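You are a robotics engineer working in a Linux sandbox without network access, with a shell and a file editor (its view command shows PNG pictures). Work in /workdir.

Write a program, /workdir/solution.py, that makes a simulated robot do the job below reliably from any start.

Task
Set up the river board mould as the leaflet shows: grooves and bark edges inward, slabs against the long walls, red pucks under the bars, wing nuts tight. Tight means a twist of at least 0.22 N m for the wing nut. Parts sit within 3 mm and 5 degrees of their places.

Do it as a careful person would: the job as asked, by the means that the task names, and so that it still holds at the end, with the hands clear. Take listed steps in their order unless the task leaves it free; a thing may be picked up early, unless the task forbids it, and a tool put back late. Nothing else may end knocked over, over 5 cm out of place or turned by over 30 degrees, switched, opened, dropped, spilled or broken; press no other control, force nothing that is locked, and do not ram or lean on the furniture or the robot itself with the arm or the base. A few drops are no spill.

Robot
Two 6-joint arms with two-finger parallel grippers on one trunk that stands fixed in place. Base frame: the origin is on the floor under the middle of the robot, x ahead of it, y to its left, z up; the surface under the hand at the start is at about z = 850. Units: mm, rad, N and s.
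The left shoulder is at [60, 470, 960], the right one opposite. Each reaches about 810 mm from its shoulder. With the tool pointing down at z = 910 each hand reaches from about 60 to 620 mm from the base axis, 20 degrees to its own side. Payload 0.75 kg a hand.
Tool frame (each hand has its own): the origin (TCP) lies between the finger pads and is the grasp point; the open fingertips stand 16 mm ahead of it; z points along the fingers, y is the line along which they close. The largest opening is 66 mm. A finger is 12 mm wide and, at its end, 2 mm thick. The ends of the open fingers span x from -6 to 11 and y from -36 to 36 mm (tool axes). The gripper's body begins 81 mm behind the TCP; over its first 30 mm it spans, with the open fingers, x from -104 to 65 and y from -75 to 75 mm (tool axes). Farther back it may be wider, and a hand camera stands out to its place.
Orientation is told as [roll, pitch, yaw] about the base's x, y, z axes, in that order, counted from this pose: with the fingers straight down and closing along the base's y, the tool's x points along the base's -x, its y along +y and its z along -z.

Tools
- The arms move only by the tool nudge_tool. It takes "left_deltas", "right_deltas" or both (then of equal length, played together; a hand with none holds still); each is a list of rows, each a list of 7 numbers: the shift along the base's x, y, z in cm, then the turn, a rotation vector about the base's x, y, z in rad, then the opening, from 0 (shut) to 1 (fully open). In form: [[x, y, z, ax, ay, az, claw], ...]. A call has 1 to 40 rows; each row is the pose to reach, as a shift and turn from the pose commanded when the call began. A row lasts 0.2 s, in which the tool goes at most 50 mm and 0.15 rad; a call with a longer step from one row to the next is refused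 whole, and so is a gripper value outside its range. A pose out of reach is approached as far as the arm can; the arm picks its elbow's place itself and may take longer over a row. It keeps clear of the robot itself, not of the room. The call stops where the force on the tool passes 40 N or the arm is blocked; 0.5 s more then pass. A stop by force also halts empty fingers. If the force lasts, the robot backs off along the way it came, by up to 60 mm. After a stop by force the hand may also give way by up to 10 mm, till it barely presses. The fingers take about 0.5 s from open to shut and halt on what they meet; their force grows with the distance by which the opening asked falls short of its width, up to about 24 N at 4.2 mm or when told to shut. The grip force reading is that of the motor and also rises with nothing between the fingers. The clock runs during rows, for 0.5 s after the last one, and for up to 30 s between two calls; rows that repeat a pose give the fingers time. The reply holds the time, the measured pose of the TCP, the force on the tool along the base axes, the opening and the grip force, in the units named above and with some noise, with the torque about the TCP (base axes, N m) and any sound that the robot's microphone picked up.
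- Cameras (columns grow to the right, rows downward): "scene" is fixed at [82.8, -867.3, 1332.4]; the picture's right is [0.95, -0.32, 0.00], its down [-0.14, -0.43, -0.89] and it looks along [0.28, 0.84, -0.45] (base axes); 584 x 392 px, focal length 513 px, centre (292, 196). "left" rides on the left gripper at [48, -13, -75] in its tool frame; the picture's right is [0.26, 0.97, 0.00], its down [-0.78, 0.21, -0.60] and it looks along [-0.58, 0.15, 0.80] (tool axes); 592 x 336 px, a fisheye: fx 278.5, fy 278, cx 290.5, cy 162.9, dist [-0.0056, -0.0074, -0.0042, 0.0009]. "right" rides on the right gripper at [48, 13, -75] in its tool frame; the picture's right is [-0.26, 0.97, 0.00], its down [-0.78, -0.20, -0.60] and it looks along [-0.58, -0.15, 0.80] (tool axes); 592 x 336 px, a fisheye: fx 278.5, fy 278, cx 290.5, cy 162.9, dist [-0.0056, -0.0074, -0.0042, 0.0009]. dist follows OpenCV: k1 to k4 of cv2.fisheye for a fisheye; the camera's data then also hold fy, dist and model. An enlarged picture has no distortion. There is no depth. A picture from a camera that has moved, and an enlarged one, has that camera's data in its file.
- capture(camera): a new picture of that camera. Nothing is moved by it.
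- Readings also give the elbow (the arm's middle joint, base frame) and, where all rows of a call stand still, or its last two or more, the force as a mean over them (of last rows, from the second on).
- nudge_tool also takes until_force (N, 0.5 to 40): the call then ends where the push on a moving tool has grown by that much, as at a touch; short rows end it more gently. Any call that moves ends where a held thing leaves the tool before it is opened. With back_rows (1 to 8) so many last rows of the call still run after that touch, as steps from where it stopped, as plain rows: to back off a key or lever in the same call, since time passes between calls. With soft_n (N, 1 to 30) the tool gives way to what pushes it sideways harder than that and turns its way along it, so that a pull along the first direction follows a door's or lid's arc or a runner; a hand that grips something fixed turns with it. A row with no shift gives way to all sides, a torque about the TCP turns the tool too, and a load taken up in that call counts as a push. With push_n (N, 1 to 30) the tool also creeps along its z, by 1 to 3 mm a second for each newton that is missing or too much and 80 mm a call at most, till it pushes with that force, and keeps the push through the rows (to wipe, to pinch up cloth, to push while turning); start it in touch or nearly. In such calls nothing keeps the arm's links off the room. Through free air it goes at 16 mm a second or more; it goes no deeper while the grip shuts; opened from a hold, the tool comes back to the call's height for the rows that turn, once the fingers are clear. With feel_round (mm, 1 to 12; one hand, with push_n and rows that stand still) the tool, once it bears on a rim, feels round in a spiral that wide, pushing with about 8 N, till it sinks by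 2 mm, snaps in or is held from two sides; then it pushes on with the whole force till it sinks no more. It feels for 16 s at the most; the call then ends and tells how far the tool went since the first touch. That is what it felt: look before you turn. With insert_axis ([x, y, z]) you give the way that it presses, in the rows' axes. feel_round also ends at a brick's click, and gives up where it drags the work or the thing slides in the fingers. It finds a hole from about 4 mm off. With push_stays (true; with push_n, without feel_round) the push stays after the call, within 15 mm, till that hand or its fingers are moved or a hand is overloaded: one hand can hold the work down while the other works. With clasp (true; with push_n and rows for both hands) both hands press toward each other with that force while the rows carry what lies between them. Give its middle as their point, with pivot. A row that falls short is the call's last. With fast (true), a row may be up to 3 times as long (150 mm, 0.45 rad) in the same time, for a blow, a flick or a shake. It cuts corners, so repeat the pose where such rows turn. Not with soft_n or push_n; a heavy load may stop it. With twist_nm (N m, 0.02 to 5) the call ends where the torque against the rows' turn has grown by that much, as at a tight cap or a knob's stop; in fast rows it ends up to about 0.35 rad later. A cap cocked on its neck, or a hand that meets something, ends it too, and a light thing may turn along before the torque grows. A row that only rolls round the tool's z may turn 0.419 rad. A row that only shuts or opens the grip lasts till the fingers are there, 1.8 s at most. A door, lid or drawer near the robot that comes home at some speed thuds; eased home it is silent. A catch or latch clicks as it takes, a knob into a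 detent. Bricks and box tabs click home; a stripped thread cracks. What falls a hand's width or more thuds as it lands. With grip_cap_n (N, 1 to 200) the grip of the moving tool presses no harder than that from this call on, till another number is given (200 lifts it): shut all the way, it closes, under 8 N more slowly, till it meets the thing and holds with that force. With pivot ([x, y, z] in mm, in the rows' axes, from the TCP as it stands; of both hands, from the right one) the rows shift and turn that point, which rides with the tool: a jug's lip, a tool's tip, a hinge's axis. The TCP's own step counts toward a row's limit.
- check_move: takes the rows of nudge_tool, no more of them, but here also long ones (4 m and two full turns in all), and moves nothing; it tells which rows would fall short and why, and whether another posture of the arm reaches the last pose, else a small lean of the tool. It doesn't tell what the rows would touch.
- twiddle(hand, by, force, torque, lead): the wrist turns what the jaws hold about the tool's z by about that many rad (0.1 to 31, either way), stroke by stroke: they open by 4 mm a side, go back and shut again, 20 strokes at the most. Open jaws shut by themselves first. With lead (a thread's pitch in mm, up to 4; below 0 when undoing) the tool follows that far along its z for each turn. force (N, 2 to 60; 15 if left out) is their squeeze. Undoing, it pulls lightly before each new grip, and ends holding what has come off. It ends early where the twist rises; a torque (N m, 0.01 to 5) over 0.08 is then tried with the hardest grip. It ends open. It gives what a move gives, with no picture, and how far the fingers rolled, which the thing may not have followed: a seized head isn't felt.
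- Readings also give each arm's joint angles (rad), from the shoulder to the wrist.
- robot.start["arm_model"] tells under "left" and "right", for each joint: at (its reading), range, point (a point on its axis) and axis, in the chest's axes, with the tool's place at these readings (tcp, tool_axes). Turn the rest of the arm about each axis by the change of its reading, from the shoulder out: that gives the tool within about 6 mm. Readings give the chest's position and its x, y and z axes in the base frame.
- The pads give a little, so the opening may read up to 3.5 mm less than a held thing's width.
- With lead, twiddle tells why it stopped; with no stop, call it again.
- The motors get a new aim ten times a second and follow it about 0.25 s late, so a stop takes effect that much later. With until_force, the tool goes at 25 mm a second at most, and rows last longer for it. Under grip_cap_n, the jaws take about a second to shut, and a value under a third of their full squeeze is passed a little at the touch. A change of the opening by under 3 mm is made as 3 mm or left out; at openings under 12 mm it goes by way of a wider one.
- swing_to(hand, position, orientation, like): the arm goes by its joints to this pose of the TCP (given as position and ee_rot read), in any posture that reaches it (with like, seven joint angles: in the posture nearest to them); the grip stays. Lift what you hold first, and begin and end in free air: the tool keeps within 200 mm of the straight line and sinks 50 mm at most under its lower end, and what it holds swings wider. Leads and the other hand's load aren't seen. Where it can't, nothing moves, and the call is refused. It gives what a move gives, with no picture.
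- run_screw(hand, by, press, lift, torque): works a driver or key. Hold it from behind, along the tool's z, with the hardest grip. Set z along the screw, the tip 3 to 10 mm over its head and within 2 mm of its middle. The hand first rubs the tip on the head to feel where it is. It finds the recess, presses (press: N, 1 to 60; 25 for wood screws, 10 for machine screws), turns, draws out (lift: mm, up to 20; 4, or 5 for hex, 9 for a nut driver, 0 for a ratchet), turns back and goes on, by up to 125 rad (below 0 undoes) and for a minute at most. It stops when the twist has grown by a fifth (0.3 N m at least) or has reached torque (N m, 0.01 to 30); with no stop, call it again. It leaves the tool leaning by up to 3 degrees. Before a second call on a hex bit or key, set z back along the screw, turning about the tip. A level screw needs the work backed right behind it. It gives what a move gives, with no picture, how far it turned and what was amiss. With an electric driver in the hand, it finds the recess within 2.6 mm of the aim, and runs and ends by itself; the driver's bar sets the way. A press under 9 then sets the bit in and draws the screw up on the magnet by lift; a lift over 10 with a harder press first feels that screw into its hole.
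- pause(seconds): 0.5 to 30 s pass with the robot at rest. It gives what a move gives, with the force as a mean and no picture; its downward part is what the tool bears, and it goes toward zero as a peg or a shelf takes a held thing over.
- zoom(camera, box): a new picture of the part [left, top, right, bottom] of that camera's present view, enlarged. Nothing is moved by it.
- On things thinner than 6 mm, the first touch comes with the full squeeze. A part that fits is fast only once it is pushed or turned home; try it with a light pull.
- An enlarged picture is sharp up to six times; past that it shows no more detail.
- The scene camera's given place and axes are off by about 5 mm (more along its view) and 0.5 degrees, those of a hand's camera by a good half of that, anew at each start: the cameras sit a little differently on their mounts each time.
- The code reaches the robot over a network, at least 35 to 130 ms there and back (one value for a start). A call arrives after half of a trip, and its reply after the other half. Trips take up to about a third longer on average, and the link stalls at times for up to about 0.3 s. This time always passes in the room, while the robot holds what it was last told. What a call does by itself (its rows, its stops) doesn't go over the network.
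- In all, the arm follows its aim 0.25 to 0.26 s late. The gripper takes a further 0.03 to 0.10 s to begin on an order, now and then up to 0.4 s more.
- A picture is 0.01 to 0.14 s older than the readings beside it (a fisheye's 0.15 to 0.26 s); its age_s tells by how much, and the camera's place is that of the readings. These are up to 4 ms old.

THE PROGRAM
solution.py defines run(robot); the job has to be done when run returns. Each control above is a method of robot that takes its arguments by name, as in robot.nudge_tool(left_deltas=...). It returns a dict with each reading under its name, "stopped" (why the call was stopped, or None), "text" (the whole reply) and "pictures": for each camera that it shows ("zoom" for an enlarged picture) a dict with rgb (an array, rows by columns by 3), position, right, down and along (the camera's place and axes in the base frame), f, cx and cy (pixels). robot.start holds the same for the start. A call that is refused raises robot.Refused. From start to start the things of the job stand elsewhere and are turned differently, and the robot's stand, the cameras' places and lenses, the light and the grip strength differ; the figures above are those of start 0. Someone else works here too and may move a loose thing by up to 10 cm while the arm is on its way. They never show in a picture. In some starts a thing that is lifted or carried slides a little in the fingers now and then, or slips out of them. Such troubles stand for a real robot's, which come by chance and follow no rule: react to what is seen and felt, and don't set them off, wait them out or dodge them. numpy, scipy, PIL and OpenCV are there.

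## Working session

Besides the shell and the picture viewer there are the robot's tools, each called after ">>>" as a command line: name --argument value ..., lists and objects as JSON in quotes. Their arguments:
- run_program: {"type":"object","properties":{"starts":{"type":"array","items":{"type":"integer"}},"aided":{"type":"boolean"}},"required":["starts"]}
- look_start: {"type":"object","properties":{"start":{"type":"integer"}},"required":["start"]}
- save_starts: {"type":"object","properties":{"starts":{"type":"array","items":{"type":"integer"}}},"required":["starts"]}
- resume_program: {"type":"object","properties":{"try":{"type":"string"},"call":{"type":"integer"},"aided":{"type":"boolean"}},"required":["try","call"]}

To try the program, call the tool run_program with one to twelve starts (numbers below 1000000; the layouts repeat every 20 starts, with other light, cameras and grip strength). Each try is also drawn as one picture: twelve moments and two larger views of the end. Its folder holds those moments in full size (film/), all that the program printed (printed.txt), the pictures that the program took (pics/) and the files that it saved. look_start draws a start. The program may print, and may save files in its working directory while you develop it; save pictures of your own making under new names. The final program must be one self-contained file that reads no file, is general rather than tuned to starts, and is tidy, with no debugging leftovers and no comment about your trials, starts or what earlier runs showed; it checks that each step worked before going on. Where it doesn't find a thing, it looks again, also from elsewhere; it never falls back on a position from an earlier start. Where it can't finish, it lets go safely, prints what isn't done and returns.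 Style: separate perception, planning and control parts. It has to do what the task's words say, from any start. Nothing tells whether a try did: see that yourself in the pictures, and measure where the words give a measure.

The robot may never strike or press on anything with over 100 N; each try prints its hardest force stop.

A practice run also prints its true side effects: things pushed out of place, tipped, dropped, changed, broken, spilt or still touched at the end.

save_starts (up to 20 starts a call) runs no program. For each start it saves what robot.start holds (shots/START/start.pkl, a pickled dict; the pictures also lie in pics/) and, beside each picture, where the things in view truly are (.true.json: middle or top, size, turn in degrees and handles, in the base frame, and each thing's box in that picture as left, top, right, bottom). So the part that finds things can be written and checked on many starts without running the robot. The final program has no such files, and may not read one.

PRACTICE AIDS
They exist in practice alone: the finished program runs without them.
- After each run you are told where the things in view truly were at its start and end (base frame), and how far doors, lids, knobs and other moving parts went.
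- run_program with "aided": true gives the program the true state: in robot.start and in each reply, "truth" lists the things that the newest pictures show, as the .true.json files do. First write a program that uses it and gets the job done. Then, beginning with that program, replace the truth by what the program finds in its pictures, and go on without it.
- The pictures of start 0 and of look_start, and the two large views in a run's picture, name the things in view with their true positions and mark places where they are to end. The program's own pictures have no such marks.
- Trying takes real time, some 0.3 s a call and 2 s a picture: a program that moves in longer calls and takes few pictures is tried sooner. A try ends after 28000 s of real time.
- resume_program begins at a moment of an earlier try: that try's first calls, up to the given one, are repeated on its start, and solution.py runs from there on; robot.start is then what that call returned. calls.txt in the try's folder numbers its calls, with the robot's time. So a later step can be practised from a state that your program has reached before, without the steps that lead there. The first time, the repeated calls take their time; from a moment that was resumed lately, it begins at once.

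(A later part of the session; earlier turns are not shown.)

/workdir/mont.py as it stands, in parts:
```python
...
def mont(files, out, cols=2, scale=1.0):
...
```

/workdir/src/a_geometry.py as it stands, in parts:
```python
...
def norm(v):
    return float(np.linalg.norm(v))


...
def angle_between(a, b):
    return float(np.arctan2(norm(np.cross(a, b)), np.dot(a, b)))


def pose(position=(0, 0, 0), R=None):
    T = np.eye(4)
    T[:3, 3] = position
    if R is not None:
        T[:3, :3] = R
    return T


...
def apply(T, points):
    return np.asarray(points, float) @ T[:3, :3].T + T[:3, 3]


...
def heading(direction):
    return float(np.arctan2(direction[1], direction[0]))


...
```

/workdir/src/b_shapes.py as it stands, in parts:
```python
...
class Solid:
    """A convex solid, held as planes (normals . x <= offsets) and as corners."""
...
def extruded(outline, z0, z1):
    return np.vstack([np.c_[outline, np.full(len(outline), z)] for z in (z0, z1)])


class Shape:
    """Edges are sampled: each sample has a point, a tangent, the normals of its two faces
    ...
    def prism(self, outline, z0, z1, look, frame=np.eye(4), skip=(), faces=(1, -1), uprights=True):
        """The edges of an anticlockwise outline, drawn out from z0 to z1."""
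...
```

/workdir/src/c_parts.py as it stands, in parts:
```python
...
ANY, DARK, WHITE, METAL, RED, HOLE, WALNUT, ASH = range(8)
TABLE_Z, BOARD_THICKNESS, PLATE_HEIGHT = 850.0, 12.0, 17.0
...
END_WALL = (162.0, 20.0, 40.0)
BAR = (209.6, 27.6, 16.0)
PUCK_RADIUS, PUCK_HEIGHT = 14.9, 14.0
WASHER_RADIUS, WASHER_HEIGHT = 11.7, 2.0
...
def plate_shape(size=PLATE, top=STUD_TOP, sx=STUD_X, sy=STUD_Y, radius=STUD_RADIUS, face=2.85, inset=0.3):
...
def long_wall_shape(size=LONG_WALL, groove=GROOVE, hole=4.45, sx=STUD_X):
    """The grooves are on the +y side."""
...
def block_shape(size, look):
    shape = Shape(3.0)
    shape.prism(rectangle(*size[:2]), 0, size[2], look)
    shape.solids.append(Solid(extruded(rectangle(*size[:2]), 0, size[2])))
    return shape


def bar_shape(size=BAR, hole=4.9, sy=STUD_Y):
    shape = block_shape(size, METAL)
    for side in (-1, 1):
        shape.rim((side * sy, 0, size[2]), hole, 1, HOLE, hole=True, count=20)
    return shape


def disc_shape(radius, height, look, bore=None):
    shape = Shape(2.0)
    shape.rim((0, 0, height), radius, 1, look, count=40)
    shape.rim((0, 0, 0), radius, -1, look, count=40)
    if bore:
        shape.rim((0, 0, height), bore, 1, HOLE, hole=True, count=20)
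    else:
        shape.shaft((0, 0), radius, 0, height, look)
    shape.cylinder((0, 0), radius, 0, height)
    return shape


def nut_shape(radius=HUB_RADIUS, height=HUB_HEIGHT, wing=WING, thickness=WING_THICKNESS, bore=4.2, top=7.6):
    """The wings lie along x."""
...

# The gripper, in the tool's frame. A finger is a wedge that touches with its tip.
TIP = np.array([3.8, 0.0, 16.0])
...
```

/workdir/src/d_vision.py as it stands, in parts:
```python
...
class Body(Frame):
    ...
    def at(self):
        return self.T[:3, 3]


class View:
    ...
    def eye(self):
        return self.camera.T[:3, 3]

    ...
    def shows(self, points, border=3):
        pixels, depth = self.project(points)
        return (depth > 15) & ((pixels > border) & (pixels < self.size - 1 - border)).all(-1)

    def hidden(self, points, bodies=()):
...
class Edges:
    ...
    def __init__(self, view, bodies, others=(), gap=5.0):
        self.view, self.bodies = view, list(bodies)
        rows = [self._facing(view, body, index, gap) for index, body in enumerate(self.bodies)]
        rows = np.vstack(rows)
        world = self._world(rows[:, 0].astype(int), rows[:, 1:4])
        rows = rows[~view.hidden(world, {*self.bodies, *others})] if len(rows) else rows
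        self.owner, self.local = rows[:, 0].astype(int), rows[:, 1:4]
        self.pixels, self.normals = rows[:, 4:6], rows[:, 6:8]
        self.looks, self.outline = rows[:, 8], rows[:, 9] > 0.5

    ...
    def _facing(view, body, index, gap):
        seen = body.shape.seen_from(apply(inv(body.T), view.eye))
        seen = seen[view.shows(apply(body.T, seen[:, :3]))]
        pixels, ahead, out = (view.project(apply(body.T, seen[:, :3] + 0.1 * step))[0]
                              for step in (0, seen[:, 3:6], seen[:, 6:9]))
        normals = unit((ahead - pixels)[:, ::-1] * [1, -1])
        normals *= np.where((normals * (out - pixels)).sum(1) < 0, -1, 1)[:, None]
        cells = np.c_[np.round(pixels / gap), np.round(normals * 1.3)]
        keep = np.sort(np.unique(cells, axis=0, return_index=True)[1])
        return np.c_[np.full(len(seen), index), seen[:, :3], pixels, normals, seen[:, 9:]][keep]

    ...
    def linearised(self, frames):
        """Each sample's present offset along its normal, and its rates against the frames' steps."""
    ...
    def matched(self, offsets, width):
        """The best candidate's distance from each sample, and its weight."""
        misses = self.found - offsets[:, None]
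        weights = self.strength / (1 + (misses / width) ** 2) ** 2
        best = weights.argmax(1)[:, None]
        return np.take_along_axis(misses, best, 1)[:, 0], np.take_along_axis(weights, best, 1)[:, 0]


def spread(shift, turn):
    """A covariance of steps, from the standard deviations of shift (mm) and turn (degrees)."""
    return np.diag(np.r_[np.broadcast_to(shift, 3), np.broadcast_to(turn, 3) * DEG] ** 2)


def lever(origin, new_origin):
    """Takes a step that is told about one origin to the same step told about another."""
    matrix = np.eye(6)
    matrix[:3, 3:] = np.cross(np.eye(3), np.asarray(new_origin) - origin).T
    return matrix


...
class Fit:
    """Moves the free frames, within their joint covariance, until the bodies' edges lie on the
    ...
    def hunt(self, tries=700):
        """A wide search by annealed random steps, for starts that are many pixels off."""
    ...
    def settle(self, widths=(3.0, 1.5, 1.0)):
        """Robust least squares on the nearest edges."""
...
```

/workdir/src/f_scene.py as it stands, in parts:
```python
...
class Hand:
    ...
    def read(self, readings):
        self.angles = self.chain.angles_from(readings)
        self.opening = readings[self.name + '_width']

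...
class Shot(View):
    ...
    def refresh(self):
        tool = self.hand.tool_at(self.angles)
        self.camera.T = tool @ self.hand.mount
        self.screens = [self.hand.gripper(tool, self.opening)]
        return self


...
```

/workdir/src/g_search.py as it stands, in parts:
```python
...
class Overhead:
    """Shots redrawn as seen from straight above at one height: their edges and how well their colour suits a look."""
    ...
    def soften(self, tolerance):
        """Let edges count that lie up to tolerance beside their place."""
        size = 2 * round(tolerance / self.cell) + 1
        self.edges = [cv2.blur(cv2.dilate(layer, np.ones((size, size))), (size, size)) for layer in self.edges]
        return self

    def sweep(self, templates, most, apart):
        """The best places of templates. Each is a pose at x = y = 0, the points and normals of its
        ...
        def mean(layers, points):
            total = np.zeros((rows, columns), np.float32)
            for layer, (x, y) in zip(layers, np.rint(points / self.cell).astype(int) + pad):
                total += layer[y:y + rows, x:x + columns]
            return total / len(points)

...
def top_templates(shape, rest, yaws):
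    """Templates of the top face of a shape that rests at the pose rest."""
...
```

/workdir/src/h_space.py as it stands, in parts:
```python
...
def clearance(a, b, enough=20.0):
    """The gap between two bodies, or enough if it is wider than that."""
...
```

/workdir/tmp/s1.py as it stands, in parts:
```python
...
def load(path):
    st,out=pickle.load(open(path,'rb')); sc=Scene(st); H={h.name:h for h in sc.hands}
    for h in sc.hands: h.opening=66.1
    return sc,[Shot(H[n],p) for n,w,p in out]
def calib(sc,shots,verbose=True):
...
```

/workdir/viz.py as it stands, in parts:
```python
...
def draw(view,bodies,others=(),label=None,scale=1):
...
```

View /workdir/tmp/a.png

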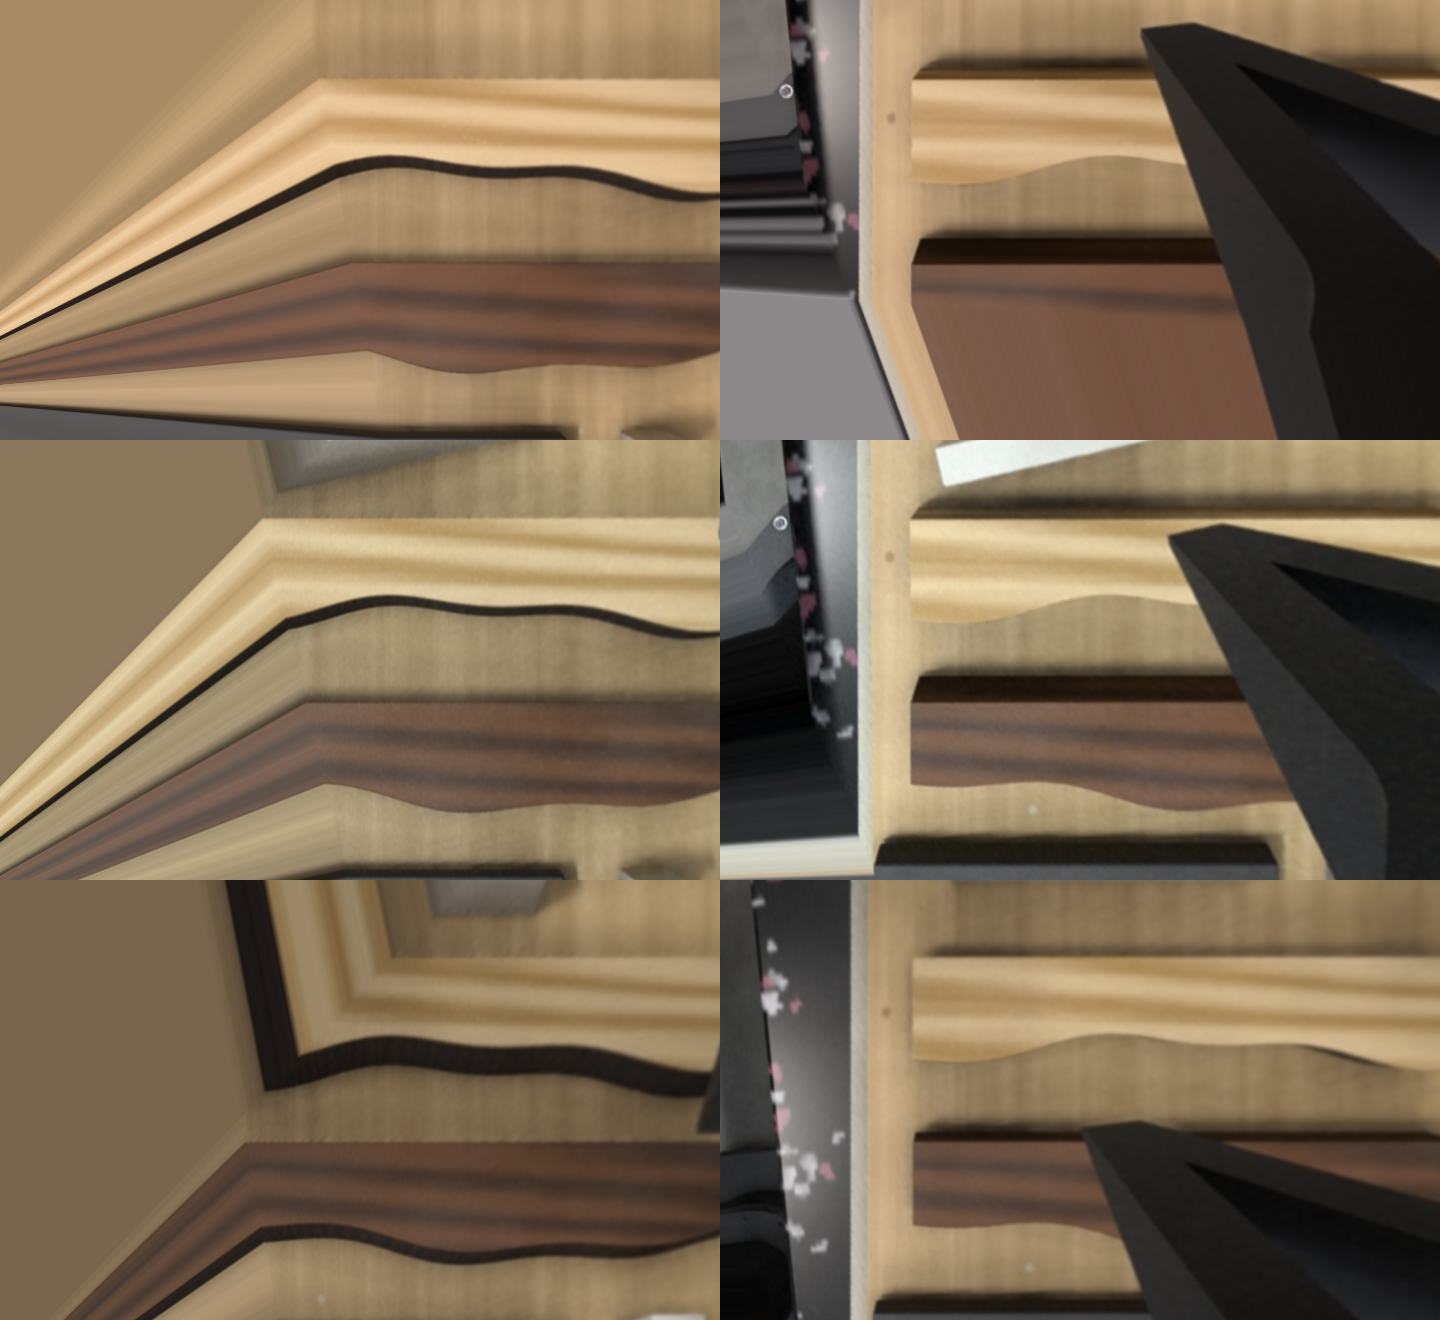

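```bash
cd /workdir; python3 - <<'E'
import numpy as np
from scipy.interpolate import PchipInterpolator as P
x=np.linspace(-139,139,21); col=192+(139-x)*2
print(np.round((P([192,240,300,395,490,570,630,690,750],[180,184,172,156,168,166,178,192,190])(col)-79)/2,1).tolist())
print(np.round((P([192,240,310,400,465,570,630,720,750],[344,347,342,359,372,364,367,350,342])(col)-263)/2,1).tolist())
s=open('src/c_parts.py').read()
s=s.replace("BAR = (209.6","""SLAB_LENGTH, SLAB_HEIGHT, SLAB_BACK = 278.0, 25.0, 23.5
ASH_WIDTHS = %s
WALNUT_WIDTHS = %s
BAR = (209.6"""%(np.round((P([192,240,300,395,490,570,630,690,750],[180,184,172,156,168,166,178,192,190])(col)-79)/2,1).tolist(),np.round((P([192,240,310,400,465,570,630,720,750],[344,347,342,359,372,364,367,350,342])(col)-263)/2,1).tolist()))
s=s.replace("def disc_shape(",'''def slab_shape(widths, length=SLAB_LENGTH, height=SLAB_HEIGHT):
    """The sawn edge is at y = -SLAB_BACK and the bark on the +y side."""
    shape = Shape(3.5)
    bark = np.c_[np.linspace(-length / 2, length / 2, len(widths)), np.array(widths) - SLAB_BACK]
    shape.prism(np.vstack([bark[[0, -1]] * [1, 0] - [0, SLAB_BACK], bark[::-1]]), 0, height, ANY)
    for i in range(0, len(bark) - 1, 4):
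        piece = bark[i:i + 5]
        shape.solids.append(Solid(extruded(np.vstack([piece, piece[[0, -1]] * [1, 0] - [0, SLAB_BACK]]), 0, height)))
    return shape


def disc_shape(''')
s=s.replace("# The gripper, in the tool's frame.",'''class Kind:
    """A sort of part. It is sought with its foot at the given heights over the board, and its
    shape repeats after a turn by period about its z."""

    def __init__(self, name, shape, look, count, mass, period, heights=(0,)):
        self.name, self.shape, self.look, self.count, self.mass = name, shape, look, count, mass
        self.period, self.heights = period, heights

    def resting(self, R, z):
        """The pose in which the part, turned by R, stands on the level z with its middle at x = y = 0."""
        return pose([*-(R @ self.shape.centre)[:2], z - (self.shape.corners @ R[2]).min()], R)


BASE_PLATE = Kind('plate', plate_shape(), DARK, 1, 0, np.pi)
LONG = Kind('long wall', long_wall_shape(), WHITE, 2, 0.32, 2 * np.pi)
END = Kind('end wall', block_shape(END_WALL, WHITE), WHITE, 2, 0.12, np.pi, (0, -BOARD_THICKNESS / 2, -BOARD_THICKNESS))
ASH_SLAB = Kind('ash slab', slab_shape(ASH_WIDTHS), ASH, 1, 0.22, 2 * np.pi)
WALNUT_SLAB = Kind('walnut slab', slab_shape(WALNUT_WIDTHS), WALNUT, 1, 0.21, 2 * np.pi)
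PUCK = Kind('puck', disc_shape(PUCK_RADIUS, PUCK_HEIGHT, RED), RED, 4, 0.01, 0)
CLAMP = Kind('bar', bar_shape(), METAL, 2, 0.25, np.pi)
WASHER = Kind('washer', disc_shape(WASHER_RADIUS, WASHER_HEIGHT, METAL, 4.4), METAL, 4, 0.006, 0, (8, 0))
NUT = Kind('wing nut', nut_shape(), METAL, 4, 0.025, np.pi)

# The gripper, in the tool's frame.''')
open('src/c_parts.py','w').write(s)
E
cat >> src/g_search.py <<'E'


UPRIGHT, ON_SIDE = np.eye(3), rot(EX * np.pi / 2)


def best_shots(shots, point, count):
    """The shots that see a point from nearest and steepest."""
    seeing = [s for s in shots if s.shows(point, 25) and not s.hidden(point[None])[0]]
    return sorted(seeing, key=lambda s: norm(s.eye - point) ** 3 / s.focal / (s.eye[2] - point[2]) ** 2)[:count]


def evenly_supported(fit, body):
    """The share of a body's edges that the pictures bear out, with a say for the short ones too."""
    hits, directions = [], []
    for edges in fit.edges:
        mine = edges.owner == edges.bodies.index(body)
        hits.append(np.minimum(edges.matched(edges.linearised([])[0], 1.5)[1][mine] / 0.5, 1))
        directions.append(np.abs(edges.tangents[mine]) @ (np.ptp(body.shape.corners, axis=0) > 100))
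    if sum(map(len, hits)) < 12:
        return 0.0
    hits, lengthwise = np.concatenate(hits), np.concatenate(directions) > 0.7
    return float(np.mean([hits[group].mean() for group in (lengthwise, ~lengthwise) if group.any()]))


def tried(kind, T, shots, others, tilt):
    """A guess of a part's pose, settled on the shots that see it best, and how well they bear it out."""
    body = Body(kind.name, kind.shape, T)
    centre = apply(T, kind.shape.centre)
    covariance = lever(centre, body.at) @ spread([2.5, 2.5, 0.7 + tilt / 2], [tilt, tilt, 150 / kind.shape.radius + 1]) \
        @ lever(centre, body.at).T
    fit = Fit(best_shots(shots, centre, 4), [body], [body], covariance, others).hunt(300).settle()
    return evenly_supported(fit, body), body


def candidates(kind, shots, low, high, levels, covers, most):
    """Poses in which a part of this kind may lie on one of the levels, with a rough score."""
    cell = 2.5 if kind.shape.radius > 50 else 1.5
    count = int(kind.period * kind.shape.radius / (1.8 * cell)) + 1
    found = []
    for R, z in itertools.product((UPRIGHT, ON_SIDE) if kind is END else (UPRIGHT,), levels):
        height, templates = top_templates(kind.shape, kind.resting(R, z), np.arange(count) * kind.period / count)
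        found += Overhead(shots, height, low, high, cell, kind.look, covers).soften(cell).sweep(templates, most, 15)
    return sorted(found, key=lambda item: -item[0])[:most + len(levels)]
E
python3 - <<'E'
s=open('/workdir/src/d_vision.py').read()
s=s.replace("self.looks, self.outline = rows[:, 8], rows[:, 9] > 0.5","self.looks, self.outline, self.tangents = rows[:, 8], rows[:, 9] > 0.5, rows[:, 10:]")
s=s.replace("pixels, normals, seen[:, 9:]][keep]","pixels, normals, seen[:, 9:], seen[:, 3:6]][keep]")
open('/workdir/src/d_vision.py','w').write(s)
E
cat > tmp/s3.py <<'E'
import sys; sys.path.insert(0,'/workdir/tmp')
from s1 import *
for p in sys.argv[1:]:
    sc,shots=load(p+'/survey.pkl'); plate=calib(sc,shots,False); [s.refresh() for s in shots]
    board=plate.at[2]-17; known=[plate]; print(p)
    for kind in (LONG,CLAMP,WALNUT_SLAB,ASH_SLAB,PUCK,END,WASHER):
        t=time.time()
        c=candidates(kind,shots,(200,-560),(720,740),[board+h for h in kind.heights],[],kind.count+3); t1=time.time()
        res=[(sc0,)+tried(kind,T,shots,known,4 if kind is END else 0.5) for sc0,T in c]
        print(kind.name,round(t1-t,1),round(time.time()-t1,1))
        n=0
        for sc0,sup,b in sorted(res,key=lambda r:-r[1]*r[0]**.5):
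            from h_space import clearance
            ok=n<kind.count and all(clearance(b,k)>-3 for k in known)
            if ok: known.append(b); n+=1
            print('   ','*' if ok else ' ',round(sc0,2),round(sup,2),apply(b.T,kind.shape.centre).round(0),round(heading(b.T[:3,0])/DEG),round(angle_between(b.T[:3,2],EZ)/DEG))
mont([draw(shots[i],known) for i in (3,4,6,8,13,14,15,19,20,21)],'tmp/a.png',4,0.65)
E
python3 tmp/s3.py runs/010_start12
```

```text
[55.6, 56.4, 56.5, 54.5, 50.3, 46.9, 43.9, 43.6, 44.1, 44.5, 43.8, 41.5, 39.1, 38.6, 40.3, 43.2, 46.2, 49.5, 52.3, 52.3, 50.5]
[39.8, 43.5, 46.9, 50.1, 51.9, 51.6, 50.6, 50.8, 52.0, 53.6, 54.5, 53.2, 49.7, 46.5, 43.1, 40.3, 39.6, 40.7, 41.9, 41.7, 40.5]
runs/010_start12
long wall 1.5 0.5
    * 0.83 0.81 [526.  10. 882.] -96 0
    * 0.87 0.78 [571. -31. 881.] -88 0
      0.6 0.42 [524.  -5. 882.] -96 0
      0.61 0.41 [527.  25. 882.] -96 0
      0.61 0.38 [570. -18. 881.] -88 0
bar 1.0 0.4
    * 0.88 0.88 [ 390. -200.  869.] 174 0
    * 0.84 0.81 [ 384. -259.  869.] 174 0
      0.62 0.44 [ 376. -198.  869.] 174 0
      0.54 0.43 [ 405. -201.  870.] 174 0
      0.62 0.39 [ 370. -258.  869.] 174 0
walnut slab 1.4 0.3
    * 0.65 0.87 [455. 250. 873.] 174 0
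      0.47 0.68 [456. 264. 873.] -5 0
      0.48 0.45 [470. 249. 873.] 175 0
      0.54 0.4 [439. 252. 873.] 175 0
ash slab 1.8 0.4
    * 0.84 0.74 [464. 342. 873.] 175 0
      0.67 0.59 [470. 341. 873.] 175 0
      0.71 0.48 [465. 354. 874.] -3 0
      0.71 0.36 [447. 343. 873.] 175 0
puck 2.5 0.3
    * 0.86 0.82 [ 422. -323.  869.] -2 0
    * 0.86 0.81 [ 536. -351.  869.] 0 0
    * 0.85 0.8 [ 352. -316.  869.] 0 0
    * 0.83 0.8 [ 283. -309.  869.] 0 0
      0.11 0.03 [ 296. -317.  868.] 0 0
      0.1 0.02 [ 287. -295.  868.] 0 0
      0.11 0.02 [ 366. -323.  868.] 0 0
end wall 5.6 0.6
    * 0.77 0.94 [507. 551. 872.] 133 5
    * 0.9 0.86 [431. 427. 877.] 174 2
      0.78 0.92 [507. 551. 871.] 133 5
      0.91 0.79 [431. 427. 874.] 174 0
      0.84 0.79 [432. 427. 873.] 174 1
      0.75 0.56 [570.  58. 880.] 92 3
      0.8 0.51 [573. -26. 881.] 92 1
      0.74 0.45 [528.  15. 883.] 85 1
washer 5.4 0.4
    * 0.9 0.96 [ 278. -362.  870.] -2 0
    * 0.84 0.96 [ 417. -376.  871.] -5 0
    * 0.87 0.94 [ 347. -369.  870.] -6 0
    * 0.81 0.91 [ 486. -383.  870.] -5 0
      0.66 0.69 [ 487. -381.  862.] 0 0
      0.65 0.69 [ 346. -367.  863.] 0 0
      0.64 0.65 [ 416. -374.  863.] 0 0
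      0.59 0.6 [ 275. -360.  863.] 0 0
      0.41 0.0 [ 300. -192.  870.] 0 0
```

View /workdir/tmp/a.png

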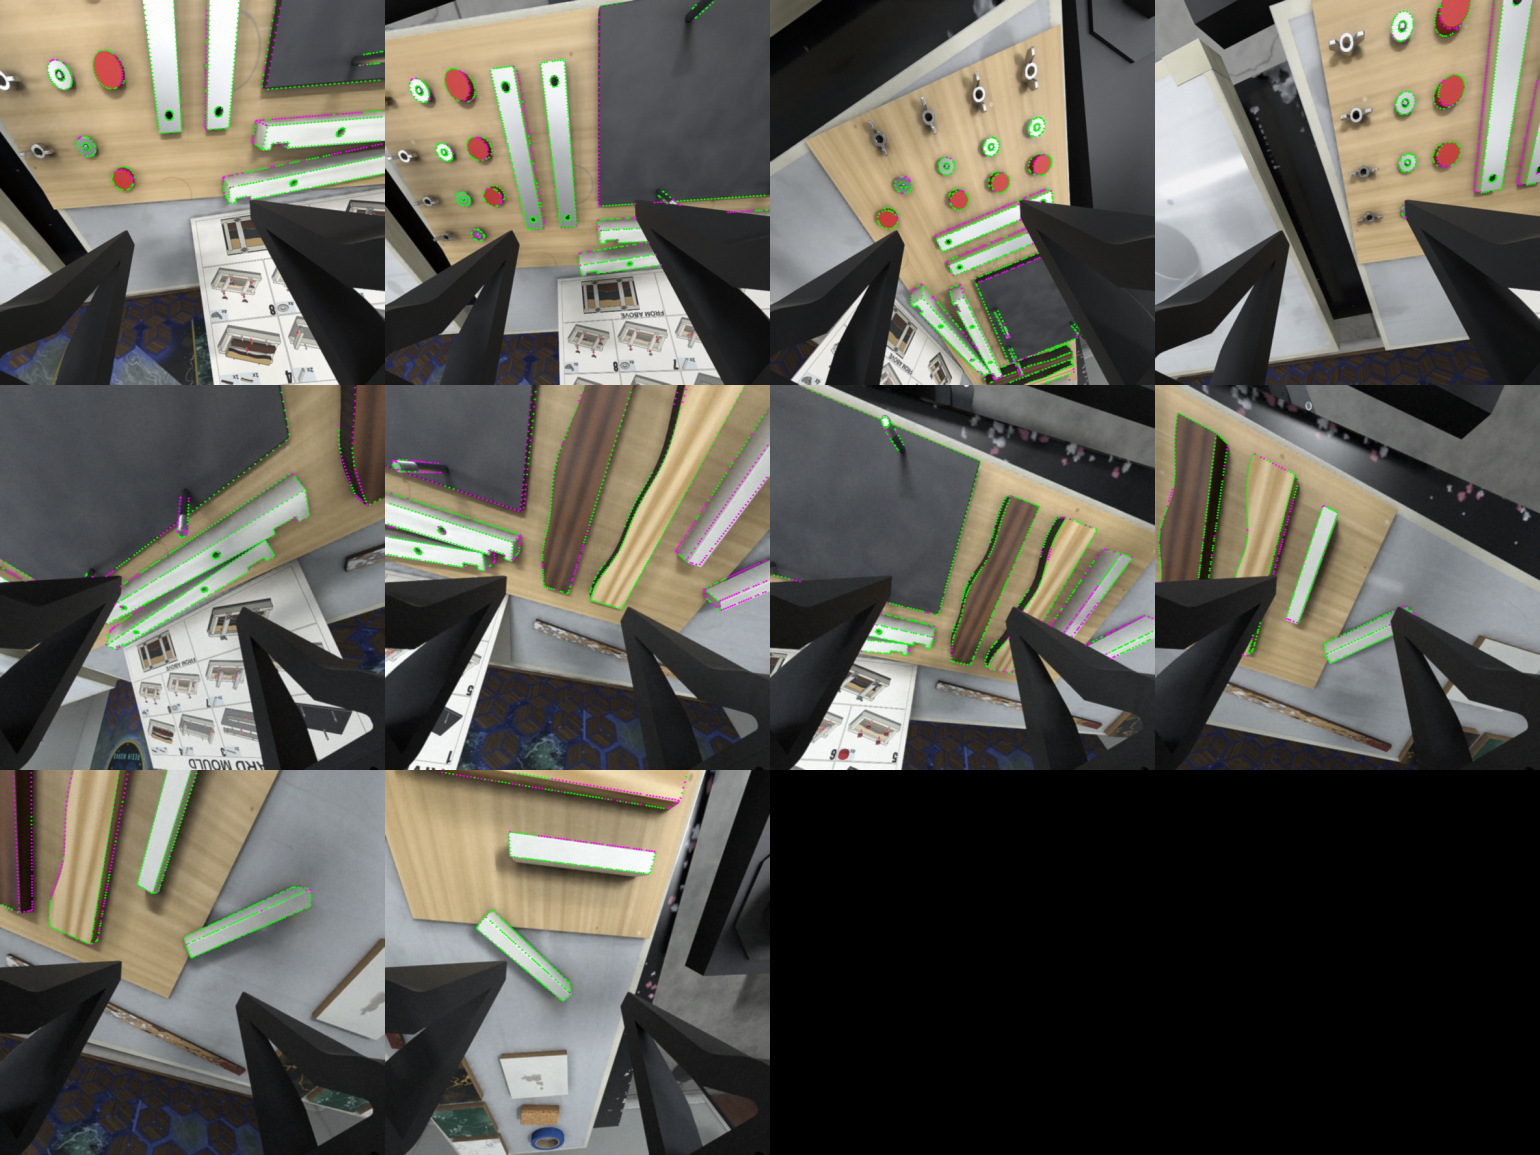

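```bash
cd /workdir; ls; ls src tmp runs; wc -l src/*.py
```

```text
__pycache__
ba.py
dev.py
mont.py
pics
runs
shots
solution.py
src
start0
tmp
viz.py
runs:
002_start0
003_start17
004_start17
005_start0
006_start0
007_start0
007_start1
008_start0
008_start1
009_start0
010_start0
010_start1
010_start12
010_start4
010_start6
010_start7

src:
__pycache__
a_geometry.py
b_shapes.py
c_parts.py
d_vision.py
e_arm.py
f_scene.py
g_search.py
h_space.py
j_motion.py

tmp:
a.png
b.png
cal0.pkl
cal1.pkl
cal2.pkl
f1.py
f2.py
f3.py
g1.py
g2.py
g3.py
m1.py
o1
p1.py
p2.py
s0.png
s1.png
s1.py
s2.py
s3.py
world0.pkl
   96 src/a_geometry.py
  148 src/b_shapes.py
  152 src/c_parts.py
  277 src/d_vision.py
  100 src/e_arm.py
  206 src/f_scene.py
  156 src/g_search.py
   40 src/h_space.py
   93 src/j_motion.py
 1268 total
```

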